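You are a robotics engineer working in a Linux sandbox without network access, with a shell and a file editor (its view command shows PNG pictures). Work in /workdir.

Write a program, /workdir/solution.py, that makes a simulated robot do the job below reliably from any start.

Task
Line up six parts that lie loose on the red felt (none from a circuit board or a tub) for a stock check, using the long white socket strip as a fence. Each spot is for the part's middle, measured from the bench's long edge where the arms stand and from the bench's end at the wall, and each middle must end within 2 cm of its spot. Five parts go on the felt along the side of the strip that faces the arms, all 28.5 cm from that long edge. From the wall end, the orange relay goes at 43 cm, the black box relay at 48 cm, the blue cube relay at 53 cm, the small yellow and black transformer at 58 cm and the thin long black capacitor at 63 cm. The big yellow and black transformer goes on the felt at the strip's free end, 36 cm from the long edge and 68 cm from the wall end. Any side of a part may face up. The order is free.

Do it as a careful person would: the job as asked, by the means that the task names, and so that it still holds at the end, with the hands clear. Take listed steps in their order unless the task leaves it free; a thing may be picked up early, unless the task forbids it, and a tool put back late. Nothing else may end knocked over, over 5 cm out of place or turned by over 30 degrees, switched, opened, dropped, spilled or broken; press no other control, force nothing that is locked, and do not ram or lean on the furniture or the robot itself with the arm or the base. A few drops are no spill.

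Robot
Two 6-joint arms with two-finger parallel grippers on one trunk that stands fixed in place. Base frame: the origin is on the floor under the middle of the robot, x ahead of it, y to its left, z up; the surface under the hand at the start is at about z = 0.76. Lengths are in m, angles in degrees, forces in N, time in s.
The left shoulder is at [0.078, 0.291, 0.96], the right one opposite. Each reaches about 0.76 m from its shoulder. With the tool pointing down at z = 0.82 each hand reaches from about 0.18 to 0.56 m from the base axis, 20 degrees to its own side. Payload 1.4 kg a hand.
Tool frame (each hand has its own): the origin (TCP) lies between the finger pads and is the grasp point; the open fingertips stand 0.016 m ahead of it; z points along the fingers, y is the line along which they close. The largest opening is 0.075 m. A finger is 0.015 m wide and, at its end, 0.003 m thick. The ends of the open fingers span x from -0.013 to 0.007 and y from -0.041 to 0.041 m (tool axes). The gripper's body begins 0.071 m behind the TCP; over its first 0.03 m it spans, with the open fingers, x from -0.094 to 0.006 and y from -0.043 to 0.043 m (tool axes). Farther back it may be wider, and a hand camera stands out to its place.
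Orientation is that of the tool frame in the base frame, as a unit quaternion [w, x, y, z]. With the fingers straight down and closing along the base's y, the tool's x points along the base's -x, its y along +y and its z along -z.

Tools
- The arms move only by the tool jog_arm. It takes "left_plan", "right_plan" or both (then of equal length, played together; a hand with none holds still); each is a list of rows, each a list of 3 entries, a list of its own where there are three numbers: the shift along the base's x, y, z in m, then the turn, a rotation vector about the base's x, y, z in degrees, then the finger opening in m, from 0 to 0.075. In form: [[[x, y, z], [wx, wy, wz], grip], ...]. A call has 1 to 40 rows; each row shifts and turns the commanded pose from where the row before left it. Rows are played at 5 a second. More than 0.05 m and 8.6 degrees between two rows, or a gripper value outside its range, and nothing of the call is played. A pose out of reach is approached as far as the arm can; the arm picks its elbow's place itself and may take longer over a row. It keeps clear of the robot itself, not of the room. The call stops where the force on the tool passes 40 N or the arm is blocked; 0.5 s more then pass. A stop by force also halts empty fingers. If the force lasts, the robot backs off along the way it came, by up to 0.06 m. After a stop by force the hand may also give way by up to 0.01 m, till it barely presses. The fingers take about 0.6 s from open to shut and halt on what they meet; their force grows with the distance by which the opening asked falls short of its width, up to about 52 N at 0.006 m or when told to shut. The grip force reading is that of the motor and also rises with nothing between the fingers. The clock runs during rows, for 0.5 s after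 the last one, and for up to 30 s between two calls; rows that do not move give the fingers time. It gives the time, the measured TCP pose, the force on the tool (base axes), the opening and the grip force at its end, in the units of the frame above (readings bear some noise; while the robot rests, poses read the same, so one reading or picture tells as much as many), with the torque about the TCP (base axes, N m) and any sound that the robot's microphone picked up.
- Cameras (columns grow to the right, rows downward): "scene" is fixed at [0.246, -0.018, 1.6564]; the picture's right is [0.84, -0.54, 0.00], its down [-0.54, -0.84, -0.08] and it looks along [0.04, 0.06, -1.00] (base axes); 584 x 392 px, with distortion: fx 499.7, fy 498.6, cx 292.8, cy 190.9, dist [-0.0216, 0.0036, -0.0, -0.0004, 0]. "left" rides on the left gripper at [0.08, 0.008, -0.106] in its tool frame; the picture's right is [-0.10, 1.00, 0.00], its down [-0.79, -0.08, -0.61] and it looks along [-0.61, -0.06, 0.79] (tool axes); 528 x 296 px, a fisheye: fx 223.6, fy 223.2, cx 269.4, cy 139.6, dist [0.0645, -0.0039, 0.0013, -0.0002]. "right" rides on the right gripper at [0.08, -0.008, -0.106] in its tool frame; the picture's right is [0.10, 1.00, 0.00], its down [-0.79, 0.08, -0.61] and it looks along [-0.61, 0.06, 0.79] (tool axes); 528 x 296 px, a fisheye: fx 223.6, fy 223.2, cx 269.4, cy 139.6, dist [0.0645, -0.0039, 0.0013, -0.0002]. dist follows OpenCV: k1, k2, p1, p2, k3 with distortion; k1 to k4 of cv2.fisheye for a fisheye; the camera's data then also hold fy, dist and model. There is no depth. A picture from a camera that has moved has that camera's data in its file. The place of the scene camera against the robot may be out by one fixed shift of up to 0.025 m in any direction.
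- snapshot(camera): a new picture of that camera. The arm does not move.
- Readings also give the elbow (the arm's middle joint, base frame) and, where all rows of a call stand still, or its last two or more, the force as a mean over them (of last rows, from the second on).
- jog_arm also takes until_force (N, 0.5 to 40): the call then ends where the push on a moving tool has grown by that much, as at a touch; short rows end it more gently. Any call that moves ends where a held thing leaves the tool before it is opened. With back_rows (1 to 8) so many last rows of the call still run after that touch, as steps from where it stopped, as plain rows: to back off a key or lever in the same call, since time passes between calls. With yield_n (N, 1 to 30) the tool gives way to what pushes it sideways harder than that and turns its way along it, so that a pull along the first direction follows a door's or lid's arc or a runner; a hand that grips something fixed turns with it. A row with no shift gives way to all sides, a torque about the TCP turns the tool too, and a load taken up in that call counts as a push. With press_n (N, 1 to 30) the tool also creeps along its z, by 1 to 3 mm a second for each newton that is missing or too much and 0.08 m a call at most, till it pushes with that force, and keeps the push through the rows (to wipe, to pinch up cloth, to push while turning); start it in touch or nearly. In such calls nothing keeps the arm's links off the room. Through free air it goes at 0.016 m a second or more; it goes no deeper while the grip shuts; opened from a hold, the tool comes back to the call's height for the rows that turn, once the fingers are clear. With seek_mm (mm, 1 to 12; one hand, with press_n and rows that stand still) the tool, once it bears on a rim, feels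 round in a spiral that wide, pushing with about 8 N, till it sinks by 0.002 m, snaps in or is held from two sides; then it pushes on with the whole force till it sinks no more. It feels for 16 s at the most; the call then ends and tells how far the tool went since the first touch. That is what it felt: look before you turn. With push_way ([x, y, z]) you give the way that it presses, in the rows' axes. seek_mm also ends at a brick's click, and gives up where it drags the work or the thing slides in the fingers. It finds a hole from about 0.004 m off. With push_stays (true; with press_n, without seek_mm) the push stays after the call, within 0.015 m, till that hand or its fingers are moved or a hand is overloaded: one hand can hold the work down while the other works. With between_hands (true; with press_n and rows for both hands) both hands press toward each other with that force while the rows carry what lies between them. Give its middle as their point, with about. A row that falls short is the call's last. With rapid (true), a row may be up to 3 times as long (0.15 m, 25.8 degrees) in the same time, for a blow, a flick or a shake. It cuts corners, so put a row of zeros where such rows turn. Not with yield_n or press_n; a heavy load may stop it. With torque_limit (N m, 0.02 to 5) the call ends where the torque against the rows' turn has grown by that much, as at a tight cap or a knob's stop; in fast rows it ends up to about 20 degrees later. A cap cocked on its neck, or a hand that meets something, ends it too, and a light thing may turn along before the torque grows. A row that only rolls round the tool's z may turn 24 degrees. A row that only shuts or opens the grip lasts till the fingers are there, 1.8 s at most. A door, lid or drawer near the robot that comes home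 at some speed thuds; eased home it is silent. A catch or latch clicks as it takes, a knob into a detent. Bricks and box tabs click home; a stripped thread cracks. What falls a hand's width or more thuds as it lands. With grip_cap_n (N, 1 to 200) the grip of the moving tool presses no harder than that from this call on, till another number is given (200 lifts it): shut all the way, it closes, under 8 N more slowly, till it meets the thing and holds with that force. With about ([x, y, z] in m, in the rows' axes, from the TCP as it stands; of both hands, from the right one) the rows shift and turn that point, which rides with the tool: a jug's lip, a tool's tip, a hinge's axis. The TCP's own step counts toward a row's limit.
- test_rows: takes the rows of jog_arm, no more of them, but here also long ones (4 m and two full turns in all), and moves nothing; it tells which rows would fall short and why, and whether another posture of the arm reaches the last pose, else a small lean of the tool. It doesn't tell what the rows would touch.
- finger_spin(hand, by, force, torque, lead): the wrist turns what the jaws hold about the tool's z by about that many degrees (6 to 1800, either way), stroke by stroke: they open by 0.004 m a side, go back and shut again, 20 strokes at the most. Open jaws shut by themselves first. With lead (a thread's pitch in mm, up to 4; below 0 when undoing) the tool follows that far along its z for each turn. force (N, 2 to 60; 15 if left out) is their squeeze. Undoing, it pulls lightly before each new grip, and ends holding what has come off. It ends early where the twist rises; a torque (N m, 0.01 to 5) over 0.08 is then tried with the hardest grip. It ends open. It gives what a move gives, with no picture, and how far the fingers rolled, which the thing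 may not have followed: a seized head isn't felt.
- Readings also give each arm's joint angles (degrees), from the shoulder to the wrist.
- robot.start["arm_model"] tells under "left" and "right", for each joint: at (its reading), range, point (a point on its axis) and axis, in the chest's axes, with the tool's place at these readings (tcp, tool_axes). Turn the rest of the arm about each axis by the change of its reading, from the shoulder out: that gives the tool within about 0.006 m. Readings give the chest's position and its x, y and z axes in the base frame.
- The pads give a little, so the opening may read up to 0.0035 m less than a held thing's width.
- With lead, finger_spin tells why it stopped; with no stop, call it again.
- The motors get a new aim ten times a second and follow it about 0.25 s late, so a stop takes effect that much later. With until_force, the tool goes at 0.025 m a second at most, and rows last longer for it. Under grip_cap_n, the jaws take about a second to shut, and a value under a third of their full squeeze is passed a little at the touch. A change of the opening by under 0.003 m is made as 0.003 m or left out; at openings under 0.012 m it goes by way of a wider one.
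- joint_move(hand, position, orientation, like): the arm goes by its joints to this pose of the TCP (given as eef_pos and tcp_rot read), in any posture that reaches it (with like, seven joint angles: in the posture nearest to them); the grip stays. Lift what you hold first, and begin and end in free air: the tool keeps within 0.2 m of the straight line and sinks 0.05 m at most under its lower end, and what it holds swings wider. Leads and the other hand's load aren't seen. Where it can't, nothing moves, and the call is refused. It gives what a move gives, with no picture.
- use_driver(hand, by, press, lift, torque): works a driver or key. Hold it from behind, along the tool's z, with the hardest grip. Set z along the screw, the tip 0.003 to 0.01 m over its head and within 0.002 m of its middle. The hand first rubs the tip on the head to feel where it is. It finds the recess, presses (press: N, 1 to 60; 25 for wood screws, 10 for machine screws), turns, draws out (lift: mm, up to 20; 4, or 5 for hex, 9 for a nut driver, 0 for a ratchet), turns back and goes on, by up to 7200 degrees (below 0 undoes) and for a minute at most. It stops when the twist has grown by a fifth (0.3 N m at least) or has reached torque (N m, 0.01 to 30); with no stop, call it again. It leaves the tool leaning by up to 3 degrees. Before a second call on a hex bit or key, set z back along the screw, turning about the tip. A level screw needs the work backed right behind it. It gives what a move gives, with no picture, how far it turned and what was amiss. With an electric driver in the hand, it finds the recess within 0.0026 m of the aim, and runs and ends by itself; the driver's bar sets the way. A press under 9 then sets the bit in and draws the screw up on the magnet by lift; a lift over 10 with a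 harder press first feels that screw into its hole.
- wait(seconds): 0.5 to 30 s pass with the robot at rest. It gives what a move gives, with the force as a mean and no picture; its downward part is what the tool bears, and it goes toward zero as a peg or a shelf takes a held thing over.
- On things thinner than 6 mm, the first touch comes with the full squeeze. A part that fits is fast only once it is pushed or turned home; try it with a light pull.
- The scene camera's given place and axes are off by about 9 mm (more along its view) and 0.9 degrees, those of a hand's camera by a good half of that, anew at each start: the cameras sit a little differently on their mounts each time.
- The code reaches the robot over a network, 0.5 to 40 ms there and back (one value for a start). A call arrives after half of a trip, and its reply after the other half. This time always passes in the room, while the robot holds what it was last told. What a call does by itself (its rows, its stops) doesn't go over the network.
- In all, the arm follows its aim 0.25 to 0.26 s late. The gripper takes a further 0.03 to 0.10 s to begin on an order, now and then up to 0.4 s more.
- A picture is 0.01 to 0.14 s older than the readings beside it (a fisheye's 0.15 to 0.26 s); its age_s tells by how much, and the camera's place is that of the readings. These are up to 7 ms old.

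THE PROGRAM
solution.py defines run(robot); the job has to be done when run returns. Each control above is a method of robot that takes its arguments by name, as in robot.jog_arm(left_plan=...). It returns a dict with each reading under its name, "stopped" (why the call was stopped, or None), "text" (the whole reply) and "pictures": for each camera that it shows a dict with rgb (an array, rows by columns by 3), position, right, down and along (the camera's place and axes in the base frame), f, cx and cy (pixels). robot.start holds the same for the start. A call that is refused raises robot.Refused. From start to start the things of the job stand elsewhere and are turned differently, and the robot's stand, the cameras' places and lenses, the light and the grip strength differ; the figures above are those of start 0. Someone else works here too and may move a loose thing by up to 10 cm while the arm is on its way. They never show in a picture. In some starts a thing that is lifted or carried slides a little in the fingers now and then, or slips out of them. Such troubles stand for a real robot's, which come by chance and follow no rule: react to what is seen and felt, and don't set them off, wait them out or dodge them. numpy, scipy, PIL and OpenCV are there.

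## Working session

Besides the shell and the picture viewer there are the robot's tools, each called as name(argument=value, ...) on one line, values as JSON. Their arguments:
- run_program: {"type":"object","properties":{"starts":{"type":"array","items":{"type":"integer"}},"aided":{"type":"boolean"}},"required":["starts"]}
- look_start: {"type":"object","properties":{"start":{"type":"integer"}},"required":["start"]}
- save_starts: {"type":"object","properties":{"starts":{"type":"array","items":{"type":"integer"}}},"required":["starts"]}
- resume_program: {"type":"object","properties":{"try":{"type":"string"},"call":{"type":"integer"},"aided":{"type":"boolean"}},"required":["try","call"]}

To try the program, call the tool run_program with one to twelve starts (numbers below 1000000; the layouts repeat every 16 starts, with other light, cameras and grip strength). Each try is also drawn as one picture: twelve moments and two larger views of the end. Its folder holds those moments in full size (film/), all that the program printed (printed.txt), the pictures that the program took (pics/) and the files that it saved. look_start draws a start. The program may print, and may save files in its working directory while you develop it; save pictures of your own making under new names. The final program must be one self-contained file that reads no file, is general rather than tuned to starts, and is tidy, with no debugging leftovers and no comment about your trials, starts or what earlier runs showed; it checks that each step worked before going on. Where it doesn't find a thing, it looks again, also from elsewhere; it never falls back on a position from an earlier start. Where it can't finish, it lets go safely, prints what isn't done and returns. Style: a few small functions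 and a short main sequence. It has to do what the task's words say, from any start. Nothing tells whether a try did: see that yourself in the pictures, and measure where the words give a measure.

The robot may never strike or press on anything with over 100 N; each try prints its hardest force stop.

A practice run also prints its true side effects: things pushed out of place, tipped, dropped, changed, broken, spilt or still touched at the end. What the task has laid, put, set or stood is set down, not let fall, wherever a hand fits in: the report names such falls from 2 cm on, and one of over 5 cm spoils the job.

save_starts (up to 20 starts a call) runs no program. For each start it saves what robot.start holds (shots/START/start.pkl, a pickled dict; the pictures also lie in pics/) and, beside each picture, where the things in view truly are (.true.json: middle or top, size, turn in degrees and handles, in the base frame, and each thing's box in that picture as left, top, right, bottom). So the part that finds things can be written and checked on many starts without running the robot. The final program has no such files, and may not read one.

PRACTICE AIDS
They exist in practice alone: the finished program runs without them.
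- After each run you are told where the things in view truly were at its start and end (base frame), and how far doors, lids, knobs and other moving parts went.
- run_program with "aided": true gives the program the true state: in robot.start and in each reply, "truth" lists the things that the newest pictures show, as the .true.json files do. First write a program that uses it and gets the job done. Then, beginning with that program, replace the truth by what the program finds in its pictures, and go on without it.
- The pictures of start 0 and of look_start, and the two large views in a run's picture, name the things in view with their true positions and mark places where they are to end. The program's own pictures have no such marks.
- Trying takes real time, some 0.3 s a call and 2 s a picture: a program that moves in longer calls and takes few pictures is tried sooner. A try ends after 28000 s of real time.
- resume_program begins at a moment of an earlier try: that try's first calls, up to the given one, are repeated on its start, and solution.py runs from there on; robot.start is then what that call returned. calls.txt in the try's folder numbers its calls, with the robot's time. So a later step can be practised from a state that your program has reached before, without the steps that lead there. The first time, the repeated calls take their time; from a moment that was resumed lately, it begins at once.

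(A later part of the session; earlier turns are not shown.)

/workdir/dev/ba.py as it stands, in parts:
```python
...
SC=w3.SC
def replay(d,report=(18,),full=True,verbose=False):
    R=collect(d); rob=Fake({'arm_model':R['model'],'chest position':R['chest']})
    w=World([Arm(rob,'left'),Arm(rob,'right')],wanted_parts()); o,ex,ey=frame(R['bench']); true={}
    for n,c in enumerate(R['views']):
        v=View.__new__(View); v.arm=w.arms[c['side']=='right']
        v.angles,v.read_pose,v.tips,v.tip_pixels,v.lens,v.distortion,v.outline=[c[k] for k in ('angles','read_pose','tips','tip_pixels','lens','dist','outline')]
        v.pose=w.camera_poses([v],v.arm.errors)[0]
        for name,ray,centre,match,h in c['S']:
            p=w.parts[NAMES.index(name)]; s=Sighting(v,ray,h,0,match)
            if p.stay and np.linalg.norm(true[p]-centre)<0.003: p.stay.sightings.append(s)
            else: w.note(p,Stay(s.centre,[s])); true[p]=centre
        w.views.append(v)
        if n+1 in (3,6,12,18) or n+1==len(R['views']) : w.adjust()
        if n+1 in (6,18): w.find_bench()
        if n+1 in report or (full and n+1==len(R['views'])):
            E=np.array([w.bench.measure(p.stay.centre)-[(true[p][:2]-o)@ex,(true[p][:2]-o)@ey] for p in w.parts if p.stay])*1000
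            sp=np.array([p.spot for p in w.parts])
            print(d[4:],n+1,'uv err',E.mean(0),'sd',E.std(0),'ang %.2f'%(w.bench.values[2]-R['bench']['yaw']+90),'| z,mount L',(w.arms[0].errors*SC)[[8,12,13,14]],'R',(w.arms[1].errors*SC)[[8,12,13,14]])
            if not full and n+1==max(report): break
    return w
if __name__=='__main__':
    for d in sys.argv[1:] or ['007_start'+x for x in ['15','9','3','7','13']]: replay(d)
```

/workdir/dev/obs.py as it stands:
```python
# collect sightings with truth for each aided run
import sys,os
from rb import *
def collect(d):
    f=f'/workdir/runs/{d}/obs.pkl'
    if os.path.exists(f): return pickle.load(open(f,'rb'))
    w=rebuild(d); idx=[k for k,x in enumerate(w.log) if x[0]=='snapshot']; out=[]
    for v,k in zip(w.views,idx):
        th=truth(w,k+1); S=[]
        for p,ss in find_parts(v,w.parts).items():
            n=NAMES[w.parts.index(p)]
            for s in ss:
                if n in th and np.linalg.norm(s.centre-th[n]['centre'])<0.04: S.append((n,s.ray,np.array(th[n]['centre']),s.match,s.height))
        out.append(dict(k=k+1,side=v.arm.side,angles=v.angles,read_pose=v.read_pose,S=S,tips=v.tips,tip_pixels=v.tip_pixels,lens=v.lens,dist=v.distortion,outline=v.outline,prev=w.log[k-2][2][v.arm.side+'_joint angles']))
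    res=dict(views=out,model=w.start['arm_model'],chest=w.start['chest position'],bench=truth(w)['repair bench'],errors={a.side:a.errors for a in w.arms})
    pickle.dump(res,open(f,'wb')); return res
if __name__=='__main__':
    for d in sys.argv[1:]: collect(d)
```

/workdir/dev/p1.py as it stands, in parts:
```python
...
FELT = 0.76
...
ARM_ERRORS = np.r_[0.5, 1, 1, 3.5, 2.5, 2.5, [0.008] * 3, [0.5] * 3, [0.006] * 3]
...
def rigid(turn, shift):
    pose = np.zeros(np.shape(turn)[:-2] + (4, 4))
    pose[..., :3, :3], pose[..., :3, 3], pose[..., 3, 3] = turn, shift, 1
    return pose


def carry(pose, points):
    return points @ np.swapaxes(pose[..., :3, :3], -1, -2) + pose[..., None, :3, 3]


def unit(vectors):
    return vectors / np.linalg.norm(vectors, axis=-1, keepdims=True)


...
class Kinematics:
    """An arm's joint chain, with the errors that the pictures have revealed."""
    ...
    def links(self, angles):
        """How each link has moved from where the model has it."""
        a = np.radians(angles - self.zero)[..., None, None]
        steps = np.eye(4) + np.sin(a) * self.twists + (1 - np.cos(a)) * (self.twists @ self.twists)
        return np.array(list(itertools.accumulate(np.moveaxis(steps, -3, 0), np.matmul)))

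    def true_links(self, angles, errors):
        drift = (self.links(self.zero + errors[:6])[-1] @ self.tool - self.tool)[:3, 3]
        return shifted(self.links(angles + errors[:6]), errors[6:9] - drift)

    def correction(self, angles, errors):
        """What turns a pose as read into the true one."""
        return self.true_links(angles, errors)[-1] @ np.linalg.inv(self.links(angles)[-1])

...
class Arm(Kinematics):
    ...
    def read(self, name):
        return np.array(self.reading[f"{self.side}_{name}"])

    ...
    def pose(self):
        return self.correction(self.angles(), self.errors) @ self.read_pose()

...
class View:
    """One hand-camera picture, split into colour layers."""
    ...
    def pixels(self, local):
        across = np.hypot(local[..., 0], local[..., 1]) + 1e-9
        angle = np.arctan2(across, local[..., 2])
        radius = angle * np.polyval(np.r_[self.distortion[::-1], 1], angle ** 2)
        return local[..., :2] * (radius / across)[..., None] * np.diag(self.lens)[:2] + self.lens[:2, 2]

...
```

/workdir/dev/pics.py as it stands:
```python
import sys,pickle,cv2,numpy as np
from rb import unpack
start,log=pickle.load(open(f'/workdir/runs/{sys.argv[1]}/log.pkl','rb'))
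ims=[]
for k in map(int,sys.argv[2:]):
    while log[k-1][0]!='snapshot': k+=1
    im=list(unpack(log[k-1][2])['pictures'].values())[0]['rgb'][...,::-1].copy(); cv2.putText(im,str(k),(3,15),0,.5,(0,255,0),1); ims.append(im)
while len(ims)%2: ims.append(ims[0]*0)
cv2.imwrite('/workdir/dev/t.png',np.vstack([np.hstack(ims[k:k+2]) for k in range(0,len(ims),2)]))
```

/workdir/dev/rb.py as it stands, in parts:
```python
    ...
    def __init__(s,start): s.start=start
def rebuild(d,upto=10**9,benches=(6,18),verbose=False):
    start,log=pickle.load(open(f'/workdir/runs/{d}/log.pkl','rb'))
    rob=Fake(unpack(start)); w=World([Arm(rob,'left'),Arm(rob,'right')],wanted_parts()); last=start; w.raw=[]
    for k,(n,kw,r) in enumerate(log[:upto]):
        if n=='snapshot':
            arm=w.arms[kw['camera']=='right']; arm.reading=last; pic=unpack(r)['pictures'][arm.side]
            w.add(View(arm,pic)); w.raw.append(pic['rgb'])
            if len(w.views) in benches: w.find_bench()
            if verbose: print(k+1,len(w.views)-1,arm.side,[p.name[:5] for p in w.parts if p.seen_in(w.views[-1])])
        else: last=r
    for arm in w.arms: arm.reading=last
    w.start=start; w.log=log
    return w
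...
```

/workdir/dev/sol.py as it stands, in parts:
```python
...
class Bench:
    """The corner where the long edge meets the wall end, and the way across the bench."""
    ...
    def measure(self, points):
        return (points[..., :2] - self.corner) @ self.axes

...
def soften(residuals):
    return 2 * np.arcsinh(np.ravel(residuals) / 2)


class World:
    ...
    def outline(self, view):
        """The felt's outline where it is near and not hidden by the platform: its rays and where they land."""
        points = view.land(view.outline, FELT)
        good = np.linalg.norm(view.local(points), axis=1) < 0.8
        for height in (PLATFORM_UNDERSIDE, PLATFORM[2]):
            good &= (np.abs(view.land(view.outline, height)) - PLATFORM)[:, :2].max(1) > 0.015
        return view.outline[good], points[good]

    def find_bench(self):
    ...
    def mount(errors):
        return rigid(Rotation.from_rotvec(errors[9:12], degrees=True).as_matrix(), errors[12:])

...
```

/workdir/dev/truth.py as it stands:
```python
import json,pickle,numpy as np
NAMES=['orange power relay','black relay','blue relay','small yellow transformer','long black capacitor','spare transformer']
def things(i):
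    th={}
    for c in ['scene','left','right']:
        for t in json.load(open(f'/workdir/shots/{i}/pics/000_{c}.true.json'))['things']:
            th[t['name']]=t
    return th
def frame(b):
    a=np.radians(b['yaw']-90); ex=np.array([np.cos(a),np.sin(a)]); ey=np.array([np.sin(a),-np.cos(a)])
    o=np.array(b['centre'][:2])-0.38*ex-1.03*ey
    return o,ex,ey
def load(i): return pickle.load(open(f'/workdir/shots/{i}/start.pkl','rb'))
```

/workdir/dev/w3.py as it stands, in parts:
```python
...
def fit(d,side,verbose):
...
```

```bash
cd /workdir/dev; python - <<'EOF'
s=open('rb.py').read()
s=s.replace("def rebuild(d,upto=10**9,benches=(6,18),verbose=False):","""def bench_calls(d):
    import re
    return [int(re.match(r'\\[ *(\\d+)',l)[1]) for l in open(f'/workdir/runs/{d}/events.txt') if 'find_bench' in l]
def rebuild(d,upto=10**9,verbose=False):
    benches=bench_calls(d)""").replace("if len(w.views) in benches:","if k+1 in benches:")
open('rb.py','w').write(s)
s=open('ba.py').read()
s=s.replace("    R=collect(d); rob","    R=collect(d); B=[i+1 for i,c in enumerate(R['views']) if c['k'] in bench_calls(d)]; report=B[-1:]; rob").replace("if n+1 in (6,18): w.find_bench()","if n+1 in B: w.find_bench()").replace("if n+1 in (3,6,12,18) or n+1==len(R['views']) :","if n+1 in (3,6,9,12,15,18,21,24,30) or n+1==len(R['views']) :")
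s=s.replace("['007_start'+x for x in ['15','9','3','7','13']]","RUNS").replace("def replay(","RUNS=['007_start'+x for x in ['15','9','3','7','13']]+['008_start'+x for x in ['8','15','13','2','10']]\ndef replay(")
open('ba.py','w').write(s)
EOF
(python obs.py 008_start8 008_start15 & python obs.py 008_start13 008_start2 008_start10; wait); python ba.py 008_start{8,15,13,2,10}; python pics.py 008_start8 24 27 30 62 68 77
```

```text
start8 24 uv err [-1.2  0.1] sd [1.2 0.6] ang -1.01 | z,mount L [ 1.5  1.6 -6.2 -5.9] R [-4.1 -1.6  0.4  0.5]
start8 30 uv err [-1.   8.4] sd [1.3 0.6] ang -0.96 | z,mount L [ 1.9  1.4 -6.5 -6.4] R [-5.  -1.3  0.3  0.8]
start15 18 uv err [0.7 2.5] sd [1.6 1.1] ang -0.19 | z,mount L [ 1.8 -4.2 -3.3 14.2] R [-0.5  6.1  3.6 -2.2]
start15 24 uv err [1.3 9.1] sd [1.5 1.3] ang -0.08 | z,mount L [ 2.1 -4.2 -3.5 13.5] R [-0.9  6.1  3.8 -2.5]
start13 18 uv err [ 1.5 -4.8] sd [2.2 1.4] ang -0.73 | z,mount L [-1.6  1.  -3.5 -7.3] R [ 4.4  0.1 -3.8  2.4]
start13 24 uv err [ 2.6 -5.8] sd [2.4 1.5] ang -0.35 | z,mount L [-2.1  1.6 -3.2 -8.8] R [ 4.5 -0.3 -3.6  1.7]
start2 18 uv err [ 1.7 -2.5] sd [0.6 0.8] ang -0.54 | z,mount L [ 1.6 -6.1 -5.8 -1.3] R [ 2.5 -4.  -4.6 -8.1]
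start2 24 uv err [ 1.9 -2. ] sd [0.5 0.7] ang -0.44 | z,mount L [ 2.3 -6.1 -5.8 -1.5] R [ 1.9 -4.3 -4.9 -8.8]
start10 18 uv err [-0.1 -0.4] sd [1.2 1.1] ang 0.02 | z,mount L [ 2.   0.5 -1.7  5.1] R [ 2.2 -2.3 -1.3  7.7]
start10 24 uv err [ 0.1 -0.6] sd [1.1 0.9] ang 0.06 | z,mount L [ 1.5  0.5 -1.6  5. ] R [ 2.2 -2.3 -1.1  7.9]
```

View /workdir/dev/t.png

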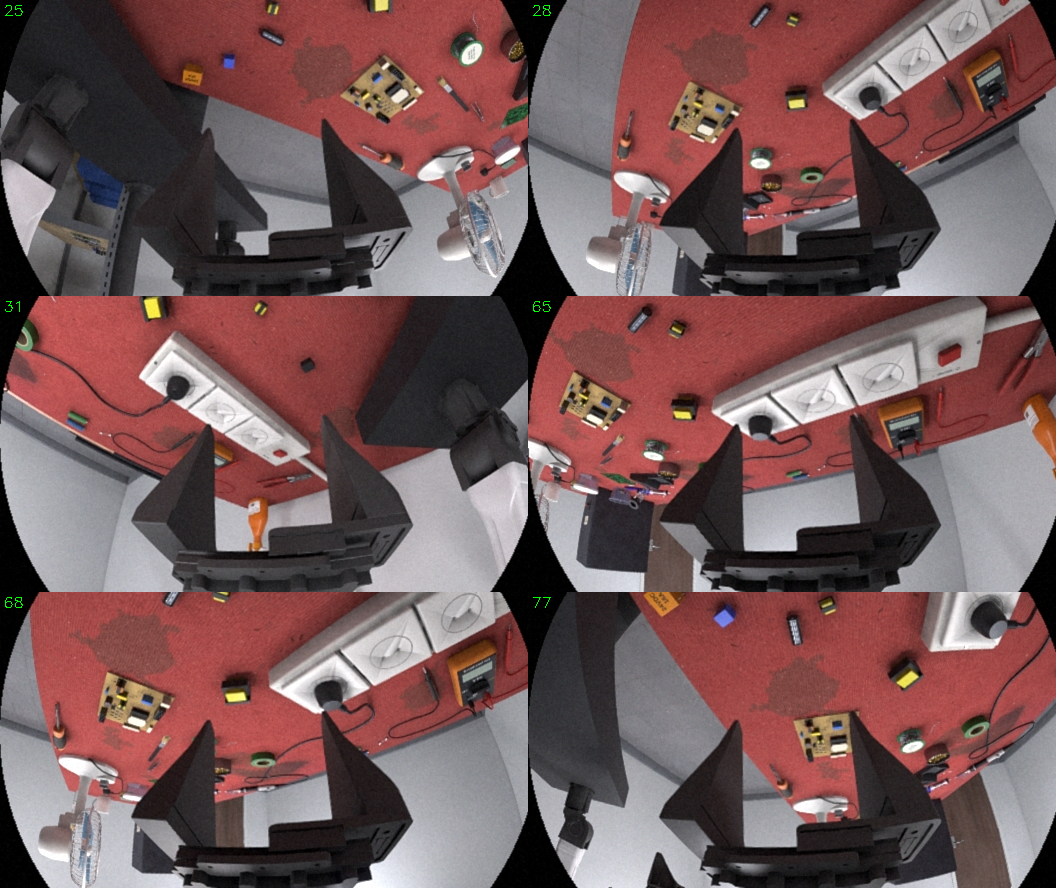

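```bash
cd /workdir/dev; cat > w6.py <<'EOF'
import sys,io,contextlib
from obs import *
import w3
np.set_printoptions(precision=1,suppress=True,linewidth=220)
for d in sys.argv[1:]:
    R=collect(d); o,ex,ey=frame(R['bench']); B=Bench(*o,R['bench']['yaw']-90)
    for side in ('left','right'):
        with contextlib.redirect_stdout(io.StringIO()): e=w3.fit(d,side,False)
        K=Kinematics(R['model'][side],np.array(R['chest']))
        for c in R['views']:
            if c['side']!=side: continue
            v=View.__new__(View); v.outline=c['outline']; v.lens,v.distortion=c['lens'],c['dist']; v.pose=K.correction(c['angles'],e)@c['read_pose']@World.mount(e)
            rays,pts=World.outline(None,v); off=B.measure(pts); on=(np.abs(off[:,1])<0.025)&(off[:,0]>0.03)
            if on.any(): print(d,side[0],c['k'],'eye',B.measure(v.pose[:3,3])*100,'%.0f'%(v.pose[2,3]*100-76),' '.join(f"{u*100:.0f}:{w*1000:.0f}" for u,w in off[on]),'px',v.pixels(rays[on]).mean(0).round())
EOF
python w6.py 008_start8 008_start15
```

```text
008_start8 l 11 eye [ 1.3 68.3] 31 25:-7 21:-8 17:-9 14:-9 px [497. 118.]
008_start8 l 31 eye [12.3 68.1] 30 39:17 22:-10 18:-12 15:-13 12:-14 8:-15 5:-16 4:13 px [398. 167.]
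008_start8 l 65 eye [14.6 43. ] 21 68:16 70:-5 px [519. 106.]
008_start8 l 71 eye [ 4.8 61.3] 28 44:-3 39:8 36:18 33:-4 29:-3 26:-2 22:-3 19:-5 px [489. 134.]
008_start8 l 80 eye [19.7 56.7] 29 26:-3 23:-7 20:-8 17:-7 14:-7 11:-7 8:-8 5:-8 64:-0 60:-6 56:-4 52:-5 48:-6 45:-6 41:-6 38:3 px [345. 169.]
008_start15 l 8 eye [11.  46.4] 29 57:23 52:21 48:21 45:18 41:17 38:20 35:24 33:14 30:13 28:12 px [474. 105.]
008_start15 l 11 eye [15.7 54.7] 29 55:21 51:22 48:19 44:18 41:15 34:13 31:11 28:10 15:5 12:2 9:1 6:-0 3:-3 px [338. 169.]
008_start15 l 50 eye [ 6.2 59.8] 27 31:20 27:18 24:15 20:13 17:10 14:10 px [489. 131.]
008_start15 l 59 eye [13.  45.7] 29 67:21 62:23 58:21 54:19 50:16 46:15 43:14 40:12 34:11 23:7 20:6 17:5 15:4 12:4 10:2 7:2 5:1 px [345. 154.]
008_start15 l 62 eye [11.  53.4] 21 31:24 28:23 26:20 23:24 px [333. 235.]
008_start15 r 25 eye [13.7 67.6] 22 52:14 48:8 44:9 41:8 16:-3 13:-2 10:-4 7:-6 4:-7 px [348. 179.]
008_start15 r 28 eye [15.2 74.9] 22 32:5 29:0 25:1 22:-0 19:-2 16:-1 12:-5 9:-6 6:-6 px [430. 173.]
008_start15 r 31 eye [23.  70.6] 28 51:15 48:11 44:12 px [ 92. 182.]
008_start15 r 34 eye [ 2.7 57.5] 28 48:10 43:9 39:12 33:7 29:5 25:4 22:5 18:2 15:2 px [479. 148.]
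008_start15 r 37 eye [ 2.4 73.7] 22 27:8 23:5 20:6 16:3 13:5 10:1 6:0 px [476. 164.]
008_start15 r 40 eye [16.8 66.5] 30 13:-6 10:-9 7:-8 3:-10 49:7 45:7 42:4 38:12 px [162. 175.]
008_start15 r 120 eye [18.1 69.8] 23 52:17 48:16 44:13 px [505. 180.]
008_start15 r 160 eye [ 5.9 67.7] 17 47:20 43:21 px [505. 139.]
```

```bash
cd /workdir/dev; python - <<'EOF'
import w3
from obs import *
for d in ['008_start15','008_start8','007_start15']:
    print(collect(d)['bench'])
    for s in ['left','right']: w3.fit(d,s,False)
EOF
python w6.py 007_start15 | head -8; python pics.py 008_start15 11 59; cp t.png t2.png;  python pics.py 007_start15 11 59; python -c "
import cv2,numpy as np
cv2.imwrite('t.png',np.vstack([cv2.imread('t2.png'),cv2.imread('t.png')]))"
```

```text
{'name': 'repair bench', 'centre': [0.52, -0.39, 0.745], 'size': [2.06, 0.76, 0.03], 'yaw': 90.0, 'tilt': 0, 'foot_top_z': [0.73, 0.76]}
008_start15 left 6 fit [-0.1 -0.2  0.4  1.2 -1.3  0.8  3.8  0.6 -0.2 -0.3  0.1  0.  -3.3 -3.5 14.8] rms [0.5 0.9]
             BA  [ 0.3 -0.4  0.7  0.5 -0.3  1.4 -2.8  7.3  2.2 -0.2  0.4  0.1 -4.2 -3.5 13.4]
008_start15 right 10 fit [  0.1   1.    0.4   4.3   0.7  -1.4   5.6 -12.7  -1.8   0.1   0.4  -0.1   6.1   3.4  -2.5] rms [1.2 1.6]
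             BA  [ 0.3  0.4  0.5  4.3  0.7 -1.6  2.8 -7.3 -0.7  0.3  0.4 -0.   6.   3.9 -2.6]
{'name': 'repair bench', 'centre': [0.785, 0.092, 0.745], 'size': [2.06, 0.76, 0.03], 'yaw': 135.0, 'tilt': 0, 'foot_top_z': [0.73, 0.76]}
008_start8 left 14 fit [-0.3 -0.5  1.1  0.3 -1.4  2.4  1.  -1.7  0.7  0.2  0.2 -0.1  1.1 -6.5 -6.2] rms [0.8 1.3]
             BA  [ 0.1  0.1  0.8  0.1 -1.6  2.3  0.2  4.   1.9  0.2  0.1 -0.1  1.5 -6.5 -6.3]
008_start8 right 9 fit [ 0.5 -0.2  1.5  0.4 -0.2  3.1  4.4 -5.3 -5.6 -0.  -0.2  0.3 -1.5 -0.4  1. ] rms [1.5 1.4]
             BA  [ 0.1 -0.2  1.7 -0.1 -0.2  3.1 -0.2 -4.  -5.1  0.1 -0.3  0.3 -1.3  0.1  0.6]
{'name': 'repair bench', 'centre': [0.52, -0.39, 0.745], 'size': [2.06, 0.76, 0.03], 'yaw': 90.0, 'tilt': 0, 'foot_top_z': [0.73, 0.76]}
007_start15 left 42 fit [-0.   0.2  0.2  1.1 -1.1  1.1  4.7 -0.  -1.2 -0.6  0.2  0.3 -4.2 -4.1 11.2] rms [1.1 1.5]
             BA  [ -0.2   0.2   2.2  -1.5  -0.3   1.2  -1.8   5.9  17.5  -0.7  -0.1   0.3  -1.7 -20.7  19.8]
007_start15 right 17 fit [  0.    0.6   0.1   5.    0.7  -1.6   5.4 -12.8  -0.5   0.3   0.4  -0.    6.2   4.   -2.6] rms [1.3 1.8]
             BA  [-0.2  0.4 -0.3  5.3  0.8 -1.8  1.8 -5.9 -1.9  0.2  0.5  0.1  5.6  3.6 -3.2]
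007_start15 l 8 eye [10.9 46.4] 29 67:24 65:10 60:7 56:6 51:6 47:5 44:4 40:4 38:22 35:5 32:2 30:2 px [468. 120.]
007_start15 l 11 eye [15.9 55.2] 29 63:14 59:12 55:9 51:8 47:6 44:3 41:2 35:2 32:-1 29:-3 15:12 13:-9 10:-10 7:-12 4:-13 px [324. 175.]
007_start15 l 44 eye [10.8 41.2] 20 66:23 61:20 px [510. 118.]
007_start15 l 50 eye [ 6.1 60.1] 26 36:13 32:4 28:1 25:-0 21:-1 18:-3 15:-3 px [485. 141.]
007_start15 l 59 eye [12.3 46.2] 28 68:11 63:13 59:9 54:8 50:8 47:4 43:4 40:3 34:6 24:14 22:-1 20:-3 17:-4 15:-4 12:-4 9:-6 7:-6 4:-8 px [354. 156.]
007_start15 l 107 eye [14.2 47.3] 18 66:20 61:17 57:15 53:13 49:11 46:12 42:10 39:11 px [483. 144.]
007_start15 l 129 eye [14.3 57.4] 18 65:24 61:17 57:12 53:11 49:10 px [494. 153.]
007_start15 l 174 eye [17.5 42. ] 20 65:15 60:14 56:12 53:12 49:10 46:9 43:9 41:8 38:20 36:23 px [483. 153.]
```

View /workdir/dev/t.png

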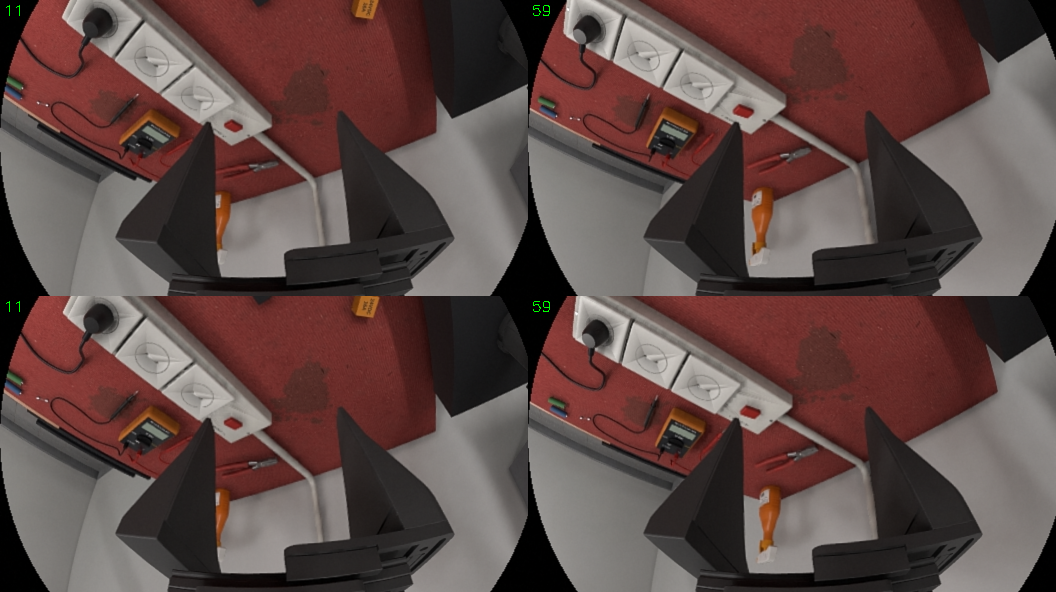

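```bash
cd /workdir/dev; python - <<'EOF'
from truth import load
import numpy as np
for i in [0,1,2,3,8,15,16,31]:
    P=load(i)['pictures']; print(i,[(c,P[c]['f'],P[c]['fy'],P[c]['cx'],P[c]['cy'],P[c]['dist'][:2]) for c in ('left','right','scene')])
EOF
cat > w7.py <<'EOF'
import sys
from obs import *
from ba import RUNS
np.set_printoptions(precision=2,suppress=True,linewidth=220)
SC=np.r_[[1]*6,[1000]*3,[1]*3,[1000]*3]
def setup(d,side):
    R=collect(d); K=Kinematics(R['model'][side],np.array(R['chest'])); V=[v for v in R['views'] if v['side']==side]
    o,ex,ey=frame(R['bench']); B=Bench(*o,R['bench']['yaw']-90)
    A=np.array([v['angles'] for v in V]); P=np.array([v['read_pose'] for v in V])
    iv=np.array([i for i,v in enumerate(V) for s in v['S']]); rays=np.array([s[1] for v in V for s in v['S']]); C=np.array([np.r_[s[2][:2],s[4]] for v in V for s in v['S']])
    tips=np.ma.median(np.ma.masked_invalid([v['tip_pixels'] for v in V]),0).filled(np.nan)
    vw=View.__new__(View); vw.lens,vw.distortion,vw.tips=V[0]['lens'],V[0]['dist'],V[0]['tips']
    return R,K,V,B,A,P,iv,rays,C,tips,vw
def gravity(K,A):
    # lever of the hand's weight about each joint
    L=K.links(A); tool=L[-1]@K.tool; com=carry(tool,np.array([[0,0,-0.1]]))[:,0]
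    axes=np.einsum("jnab,jb->nja",L[...,:3,:3],K.axes); pts=np.einsum("jnab,jb->nja",L[...,:3,:],np.c_[K.points,np.ones(6)])
    return -np.cross(axes,com[:,None]-pts)[...,2]
def fit(d,side,extra):
    R,K,V,B,A,P,iv,rays,C,tips,vw=setup(d,side); G=gravity(K,A); G0=gravity(K,K.zero[None])
    S=np.r_[ARM_ERRORS,np.array([0.02,0.02,4,4,0.02])*('lens' in extra),np.array([0,5,5,10,10,0])*('sag' in extra),np.array([1,1])*('tilt' in extra),0.005*('glare' in extra),np.array([0.02]*6)*('gain' in extra)]+1e-12
    def poses(p):
        dA=(G-G0)*p[20:26]+(A-K.zero)*p[29:35]
        T=K.true_links(A+dA,p[:15])[-1]@np.linalg.inv(K.links(A)[-1])@P@World.mount(p[:15])
        Rt=Rotation.from_rotvec([p[26],p[27],0],degrees=True).as_matrix(); c=np.array([0.35,0,0.76])
        return rigid(Rt,c-Rt@c)@T
    def warp(r,p):
        a=np.arctan2(np.hypot(r[:,0],r[:,1]),r[:,2]); xy=r[:,:2]/np.hypot(r[:,0],r[:,1])[:,None]*a[:,None]
        xy=xy*(1+p[15]+np.array([0,0.2*p[16]])+p[19]*(a[:,None]**2-0.5))+p[17:19]/223.6; a=np.linalg.norm(xy,axis=1,keepdims=True)
        return np.c_[xy/a*np.sin(a),np.cos(a)]
    er=ev=ee=None
    tr=vw.rays(np.nan_to_num(tips,nan=100)); 
    def parts(x):
        p=x*S; T=poses(p); dd=C-T[iv,:3,3]; n=np.linalg.norm(dd,axis=1,keepdims=True)
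        r=(dd/n-np.einsum('nij,nj->ni',T[iv,:3,:3],warp(rays,p)))/np.hypot(0.003,0.0008/n)
        t=(unit(carry(np.linalg.inv(World.mount(p[:15])),vw.tips))-warp(tr,p))*223.6/0.5*np.isfinite(tips[:,:1])
        e=np.zeros(0)
        if er is not None:
            planes=unit(np.cross(np.r_[B.corner,FELT]-T[ev,:3,3],np.c_[B.axes[::-1],[0,0]][ee])); planes*=-np.sign(planes[:,2:])
            e=(np.einsum("ni,nij,nj->n",planes,T[ev,:3,:3],warp(er,p))-p[28]*ee)/0.006
        return r,t,e
    res=lambda x:np.r_[x,np.concatenate([soften(a) for a in parts(x)])]
    x=np.zeros(len(S))
    for it in range(3):
        x=least_squares(res,x).x; T=poses(x*S); F=[]
        if it==2: break
        for k,c in enumerate(V):
            v=View.__new__(View); v.outline=warp(c['outline'],x*S); v.pose=T[k]
            r_,pts=World.outline(None,v); keep=[np.argmin(np.abs(v.outline-q).sum(1)) for q in r_]; r_=c['outline'][keep]; off=B.measure(pts); eye=B.measure(T[k][:3,3])
            for edge in np.nonzero(eye>0.005)[0]:
                on=(np.abs(off[:,edge])<0.025)&(off[:,1-edge]>0.03); F.append(np.c_[r_[on],np.tile((k,edge),(on.sum(),1))])
        F=np.concatenate(F); er,ev,ee=F[:,:3],F[:,3].astype(int),F[:,4].astype(int)
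    r,t,e=parts(x); return (soften(r)**2).sum(),(soften(e)**2).sum(),(x**2).sum(),len(r),len(e),x*S
if __name__=='__main__':
  for d in RUNS[:5]:
    for side in ('left','right'):
        out=[]
        for extra in ['','lens','sag','tilt','glare','gain']:
            a,b,c,n,m,p=fit(d,side,extra); out.append(f"{extra}:{a+b+c:.0f}"+{'':f'({n},{m})','lens':str(p[15:20]*[100,20,1,1,100]),'sag':str(p[21:25].round(1)),'tilt':str(p[26:28]),'glare':'[%.1f]'%(p[28]*223),'gain':''}[extra])
        print(d[4:],side[0],' '.join(out),flush=True)
EOF
python w7.py
```

```text
0 [('left', 223.6, 223.2, 269.4, 139.6, array([ 0.0645, -0.0039])), ('right', 223.6, 223.2, 269.4, 139.6, array([ 0.0645, -0.0039])), ('scene', 499.7, 498.6, 292.8, 190.9, array([-0.0216,  0.0036]))]
1 [('left', 223.6, 223.2, 269.4, 139.6, array([ 0.0645, -0.0039])), ('right', 223.6, 223.2, 269.4, 139.6, array([ 0.0645, -0.0039])), ('scene', 523.8, 522.6, 292.8, 190.9, array([-0.0216,  0.0036]))]
2 [('left', 223.6, 223.2, 269.4, 139.6, array([ 0.0645, -0.0039])), ('right', 223.6, 223.2, 269.4, 139.6, array([ 0.0645, -0.0039])), ('scene', 460.0, 458.9, 292.8, 190.9, array([-0.0216,  0.0036]))]
3 [('left', 223.6, 223.2, 269.4, 139.6, array([ 0.0645, -0.0039])), ('right', 223.6, 223.2, 269.4, 139.6, array([ 0.0645, -0.0039])), ('scene', 503.6, 502.5, 292.8, 190.9, array([-0.0216,  0.0036]))]
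8 [('left', 223.6, 223.2, 269.4, 139.6, array([ 0.0645, -0.0039])), ('right', 223.6, 223.2, 269.4, 139.6, array([ 0.0645, -0.0039])), ('scene', 520.0, 518.9, 292.8, 190.9, array([-0.0216,  0.0036]))]
15 [('left', 223.6, 223.2, 269.4, 139.6, array([ 0.0645, -0.0039])), ('right', 223.6, 223.2, 269.4, 139.6, array([ 0.0645, -0.0039])), ('scene', 447.9, 446.9, 292.8, 190.9, array([-0.0216,  0.0036]))]
16 [('left', 223.6, 223.2, 269.4, 139.6, array([ 0.0645, -0.0039])), ('right', 223.6, 223.2, 269.4, 139.6, array([ 0.0645, -0.0039])), ('scene', 454.5, 453.5, 292.8, 190.9, array([-0.0216,  0.0036]))]
31 [('left', 223.6, 223.2, 269.4, 139.6, array([ 0.0645, -0.0039])), ('right', 223.6, 223.2, 269.4, 139.6, array([ 0.0645, -0.0039])), ('scene', 475.5, 474.4, 292.8, 190.9, array([-0.0216,  0.0036]))]
start15 l :595(114,322) lens:612[ 0.81  0.18 -1.96  0.47  0.34] sag:518[ 3.   1.7 -1.1  3.3] tilt:479[ 0.44 -0.83] glare:570[0.6] gain:545
start15 r :212(61,134) lens:210[ 0.19 -0.02  1.72 -0.72  0.1 ] sag:196[ 2.3 -3.6  9.   1.5] tilt:195[ 0.28 -0.87] glare:215[-0.3] gain:199
start9 l :369(80,329) lens:344[-0.19 -0.18  0.25  3.68  0.73] sag:362[ 2.2  3.7 -2.1  1. ] tilt:352[ 0.53 -0.59] glare:338[1.4] gain:346
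start9 r :189(47,151) lens:193[0.43 0.14 1.05 0.64 0.14] sag:189[1.4 0.8 3.4 1.6] tilt:191[0.2 0.1] glare:189[-0.0] gain:178
start3 l :324(76,283) lens:299[ 0.66 -0.22 -0.68  3.64  0.01] sag:276[ 3.9 -3.6  4.7  7.8] tilt:290[ 0.18 -1.  ] glare:296[1.7] gain:278
start3 r :148(54,190) lens:147[0.08 0.16 1.37 0.53 0.18] sag:135[ 2.4 -0.5  2.5  2.5] tilt:144[ 0.1 -0.4] glare:148[0.3] gain:129
start7 l :84(33,66) lens:70[ 1.22 -0.29  2.12  4.39  0.02] sag:68[ 4.   0.7 -6.5  5.4] tilt:71[ 0.32 -0.95] glare:66[1.6] gain:59
start7 r :279(99,501) lens:271[ 0.64  0.12  1.65  2.23 -0.28] sag:278[ 1.6  1.6  0.6 -1.2] tilt:270[ 0.09 -0.76] glare:274[0.5] gain:270
start13 l :267(55,141) lens:228[ 2.07 -0.18  0.39  5.16  0.21] sag:243[ 5.1 -3.7 -0.4 -2.3] tilt:160[ 0.62 -1.21] glare:167[3.1] gain:227
start13 r :309(73,379) lens:286[ 1.07  0.31  0.39  2.22 -0.  ] sag:280[2.4 2.  2.6 0.1] tilt:267[ 0.16 -1.1 ] glare:298[0.7] gain:259
```

```bash
cd /workdir/dev; cat > w8.py <<'EOF'
from w7 import *
import sys
jobs=[(d,s) for d in RUNS[:5] for s in ('left','right')][int(sys.argv[1])::2]
for d,side in jobs:
    out=[]
    for extra in ['gain','tilt sag','tilt gain','tilt glare','tilt lens','tilt sag gain glare']:
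        a,b,c,n,m,p=fit(d,side,extra); out.append(f"   {extra}:{a+b+c:.0f} off{p[:6].round(1)}"+''.join(v for k,v in {'lens':' lens'+str((p[15:20]*[100,20,1,1,100]).round(1)),'sag':' sag'+str(p[21:25].round(1)),'tilt':' tilt'+str(p[26:28]),'glare':' gl[%.1f]'%(p[28]*223),'gain':' gain'+str((p[29:]*100).round(1))}.items() if k in extra))
    print(d[4:],side[0],'\n'+'\n'.join(out),flush=True)
EOF
python w8.py 0 > /tmp/a0 & python w8.py 1 > /tmp/a1; wait; cat /tmp/a0 /tmp/a1 | sed 's/  */ /g'
```

```text
start15 l 
 gain:545 off[-0.1 -0.6 0.3 1.4 -0.6 1.1] gain[-0. 0.9 -0.5 -1.2 -1.3 0. ]
 tilt sag:443 off[-0.2 0.1 0.6 0.6 -1. 1. ] sag[1.2 2. 1. 5.3] tilt[ 0.47 -0.74]
 tilt gain:429 off[-0.3 0.1 -0.2 1.6 -1.1 0.8] tilt[ 0.44 -0.84] gain[ 0. 0.1 -0.5 -1.4 -1.7 -0.1]
 tilt glare:476 off[-0.3 0.5 0.3 0.8 -1.2 1.1] tilt[ 0.52 -0.82] gl[-0.4]
 tilt lens:489 off[-0.3 0.4 0.3 0.8 -1.2 1. ] lens[ 0.3 0. -1.5 -0.1 0.5] tilt[ 0.46 -0.72]
 tilt sag gain glare:424 off[-0.3 0. 0.1 1.3 -1.1 0.8] sag[-0.8 3.3 -2.3 1.6] tilt[ 0.39 -0.79] gl[0.3] gain[ 0.1 0.9 -0.1 -1.1 -1.4 -0.1]
start9 l 
 gain:346 off[-0.5 -0.2 -0.4 -0.3 -0.9 -3.9] gain[-0.3 -0.1 -0.6 -1.2 -1.8 -0.1]
 tilt sag:343 off[-0.6 -0.3 0.9 -1.4 -1.3 -4. ] sag[ 1.8 1.8 -0.4 2.2] tilt[ 0.56 -0.39]
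 tilt gain:351 off[-0.6 -0.3 0.1 -0.5 -1.4 -4.1] tilt[ 0.55 -0.36] gain[-0.1 0.4 -0.3 -1.1 -1.7 -0.1]
 tilt glare:336 off[-0.6 0.8 0.5 -1.5 -1.4 -4.1] tilt[ 0.47 -0.63] gl[0.2]
 tilt lens:325 off[-0.6 0.5 0.4 -1.3 -1.4 -4.1] lens[-0.3 -0.3 0.7 1.7 0.5] tilt[ 0.51 -0.53]
 tilt sag gain glare:320 off[-0.6 -0.1 0.6 -1.4 -1.3 -4.1] sag[-0.3 1.8 1.7 8.5] tilt[ 0.46 -0.28] gl[0.6] gain[-0.2 0.3 -0.3 -0.5 -2.1 -0.1]
start3 l 
 gain:278 off[ 0.3 -0.5 -0.5 0.5 1.2 -0.5] gain[-0.4 1.7 0. -0.9 -0. 0.1]
 tilt sag:257 off[ 0.1 -0.4 0.5 -0.6 0.8 -0.6] sag[ 3.3 -0.9 3. 8.1] tilt[ 0.45 -0.54]
 tilt gain:270 off[ 0.1 -0.3 -0.4 0.3 0.7 -0.5] tilt[ 0.49 -0.47] gain[-0.2 1.1 -0.2 -1.1 -0.6 0.2]
 tilt glare:278 off[ 0. 1.5 -0.3 -0.6 0.6 -0.6] tilt[-0.07 -1.02] gl[1.3]
 tilt lens:270 off[ 0. 1.4 -0.4 -0.5 0.7 -0.6] lens[ 0.5 -0.2 -0.4 2.9 0. ] tilt[ 0.06 -0.95]
 tilt sag gain glare:229 off[ 0. -0.3 0.2 -0.2 0.7 -0.5] sag[ 1.8 1.2 -2. 5.9] tilt[ 0.23 -0.43] gl[1.6] gain[-0.2 0.4 -0.2 -0.9 -1.2 0.2]
start7 l 
 gain:59 off[-0.3 0.4 0.2 -4.5 0.2 1.8] gain[-0.9 1.5 0.4 -0. -1.7 0.5]
 tilt sag:56 off[-0.7 0.1 0.4 -4. -0.4 1.3] sag[ 3. -0.7 -2.7 7.4] tilt[ 0.02 -0.99]
 tilt gain:53 off[-0.6 0.3 0.2 -3.9 -0.5 1.6] tilt[ 0.24 -0.67] gain[-0.2 0.4 -0.5 -0.5 -1.8 0.5]
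 tilt glare:62 off[-0.7 0.9 -0.5 -3.9 -0.9 1.2] tilt[ 0.18 -0.82] gl[0.7]
 tilt lens:66 off[-0.6 0.7 -0.8 -3.4 -0.9 1.2] lens[ 0.7 -0.2 2.1 2.9 -0.1] tilt[ 0.41 -0.58]
 tilt sag gain glare:49 off[-0.6 0.3 0.2 -4.2 -0.3 1.4] sag[-0.7 -0.7 -2.4 8.6] tilt[ 0.23 -0.62] gl[0.4] gain[-0.2 0.4 -0.5 -0.8 -2. 0.2]
start13 l 
 gain:227 off[-0.3 -0.2 0.4 2.1 -1.5 -4.9] gain[ 0.2 2.6 -0.1 -0.9 -1.2 -0.1]
 tilt sag:154 off[-0.6 0.7 -0.3 2.1 -2.3 -4.9] sag[ 1.6 4. 0.3 -0.9] tilt[ 0.49 -1.27]
 tilt gain:140 off[-0.9 -0. 0.1 2.4 -2.3 -5.5] tilt[ 0.61 -1.26] gain[ 0.4 -0.3 -1.4 -1.9 -1.1 -0.7]
 tilt glare:148 off[-0.7 1.5 -0.2 1.5 -2.4 -5. ] tilt[ 0.48 -1.11] gl[0.6]
 tilt lens:160 off[-0.7 1.3 -0.2 1.5 -2.4 -5. ] lens[ 0.7 -0. -0.8 0.6 -0.1] tilt[ 0.65 -1.01]
 tilt sag gain glare:117 off[-0.9 -0. 0.1 2.3 -2.3 -5.5] sag[-0. 2.4 0. 2.8] tilt[ 0.43 -1.19] gl[0.7] gain[ 0.5 -0.3 -1.4 -1.6 -1. -0.7]
start15 r 
 gain:199 off[ 0.1 -0.1 0.3 5.1 0.7 -1.7] gain[-0.3 -0.7 -1.1 -1.4 -1.6 -0.1]
 tilt sag:187 off[ 0. 0.7 -0.1 5. 0.8 -1.7] sag[ 1.3 -2.6 8.5 3.3] tilt[ 0.42 -0.88]
 tilt gain:181 off[-0.1 0.5 0.1 5. 0.6 -1.8] tilt[ 0.15 -0.75] gain[-0.1 -0.7 -1. -1.4 -1.5 -0.1]
 tilt glare:195 off[-0. 1.1 0.1 4.8 0.7 -1.7] tilt[ 0.36 -0.91] gl[-0.4]
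 tilt lens:193 off[ 0. 1.3 0. 4.8 0.7 -1.6] lens[ 0.2 -0.1 2.3 -0.5 0.2] tilt[ 0.32 -0.9 ]
 tilt sag gain glare:184 off[-0.1 0.5 0.1 4.9 0.6 -1.8] sag[-2.7 -2.2 7.3 0.8] tilt[ 0.3 -0.81] gl[-0.4] gain[-0.1 0.3 -1.2 -1.4 -1.6 -0.1]
start9 r 
 gain:178 off[-0. 0.3 -0.1 -3.5 1.2 1. ] gain[-0.6 -1.4 -1.3 -1.6 -1.6 -0.1]
 tilt sag:189 off[ 0.3 -0.3 0.6 -3.6 1.3 1.2] sag[ 1.5 -0.2 4. 1.9] tilt[0.21 0.08]
 tilt gain:177 off[ 0. 0.2 -0.1 -3.4 1.3 1. ] tilt[0.07 0.23] gain[-0.7 -1.3 -1.3 -1.5 -1.5 -0.1]
 tilt glare:191 off[ 0.2 0.5 0.7 -4.2 1.4 1.2] tilt[0.21 0.1 ] gl[-0.0]
 tilt lens:192 off[ 0.3 0.5 0.7 -4.2 1.4 1.4] lens[0.4 0.1 1. 0.3 0.1] tilt[0.05 0.15]
 tilt sag gain glare:174 off[ 0.1 0.1 -0.4 -3.1 1.1 1.1] sag[-1.4 -0.3 2.4 -5.5] tilt[-0.18 0.47] gl[-0.0] gain[-0.8 -0.9 -1.3 -1.6 -2. -0. ]
start3 r 
 gain:129 off[ 0.3 -0.4 0. 0.3 2.2 -2.3] gain[-0.3 0.7 -0.3 -0.9 -1.4 -0.2]
 tilt sag:134 off[ 0.3 -0.3 0.7 -0.5 2.3 -2.1] sag[ 2.1 -0.1 2.2 3.4] tilt[ 0.05 -0.23]
 tilt gain:133 off[ 0.3 -0.4 -0. 0.3 2.2 -2.3] tilt[-0.09 -0.15] gain[-0.3 0.7 -0.2 -1. -1.4 -0.2]
 tilt glare:144 off[ 0.3 0.9 0. -0.5 2.2 -2.1] tilt[ 0.02 -0.39] gl[0.4]
 tilt lens:143 off[ 0.3 0.8 0. -0.5 2.2 -2.1] lens[0.1 0.1 1.7 0.6 0.2] tilt[ 0.04 -0.41]
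 tilt sag gain glare:126 off[ 0.3 -0.2 0.1 0.1 2.2 -2.2] sag[ 1.9 0.2 -0.8 3.3] tilt[-0.03 -0.2 ] gl[0.1] gain[-0.3 -0.2 -0.2 -0.8 -1.5 -0.2]
start7 r 
 gain:270 off[-0.7 -0.4 0.9 1.4 -2.4 -1. ] gain[-0.1 -0.1 -0.7 -0.8 -0.5 0.1]
 tilt sag:271 off[-0.7 0.5 0.3 1.4 -2.4 -0.9] sag[1. 1.6 1.5 0.7] tilt[ 0.12 -0.62]
 tilt gain:266 off[-0.8 0.2 0.7 1.5 -2.4 -0.9] tilt[ 0.04 -0.62] gain[ 0.3 -0. -0.7 -0.9 -0.4 0.1]
 tilt glare:266 off[-0.7 1.4 0.2 1.2 -2.4 -0.9] tilt[ 0.08 -0.69] gl[0.3]
 tilt lens:264 off[-0.7 1.3 0.3 1.2 -2.4 -0.9] lens[ 0.5 0.1 2.3 1.3 -0.3] tilt[ 0.05 -0.6 ]
 tilt sag gain glare:256 off[-0.8 0.2 0.5 1.7 -2.4 -1. ] sag[-0.2 2. -3.1 -1.6] tilt[-0. -0.5] gl[0.3] gain[ 0.3 0.1 -0.7 -1. -0.4 0.2]
start13 r 
 gain:259 off[ 0.1 0.2 -0.4 1.7 -1.2 -0.1] gain[-1.6 -0.6 -0.9 -1.2 -0.7 -0.1]
 tilt sag:228 off[-0.4 0.7 0.2 1.2 -1.3 -0. ] sag[1.2 2.9 3.1 2.3] tilt[ 0.19 -1.11]
 tilt gain:242 off[-0.1 0.9 -0.5 1.8 -1.3 -0.1] tilt[ 0.06 -0.87] gain[-0.8 -0.7 -0.9 -1.3 -1. 0. ]
 tilt glare:271 off[-0.3 1. 0.1 1.6 -1.3 -0. ] tilt[ 0.19 -1.19] gl[-0.3]
 tilt lens:257 off[-0.4 0.8 0.1 1.6 -1.2 -0. ] lens[0.7 0.2 1.3 1.3 0. ] tilt[-0.04 -0.78]
 tilt sag gain glare:228 off[-0.3 0.8 0.1 1.2 -1.3 -0. ] sag[-1.3 4.1 3.6 2.9] tilt[ 0.15 -1.08] gl[-0.4] gain[-0.3 1. -0.1 -0.1 -0.3 0. ]
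```

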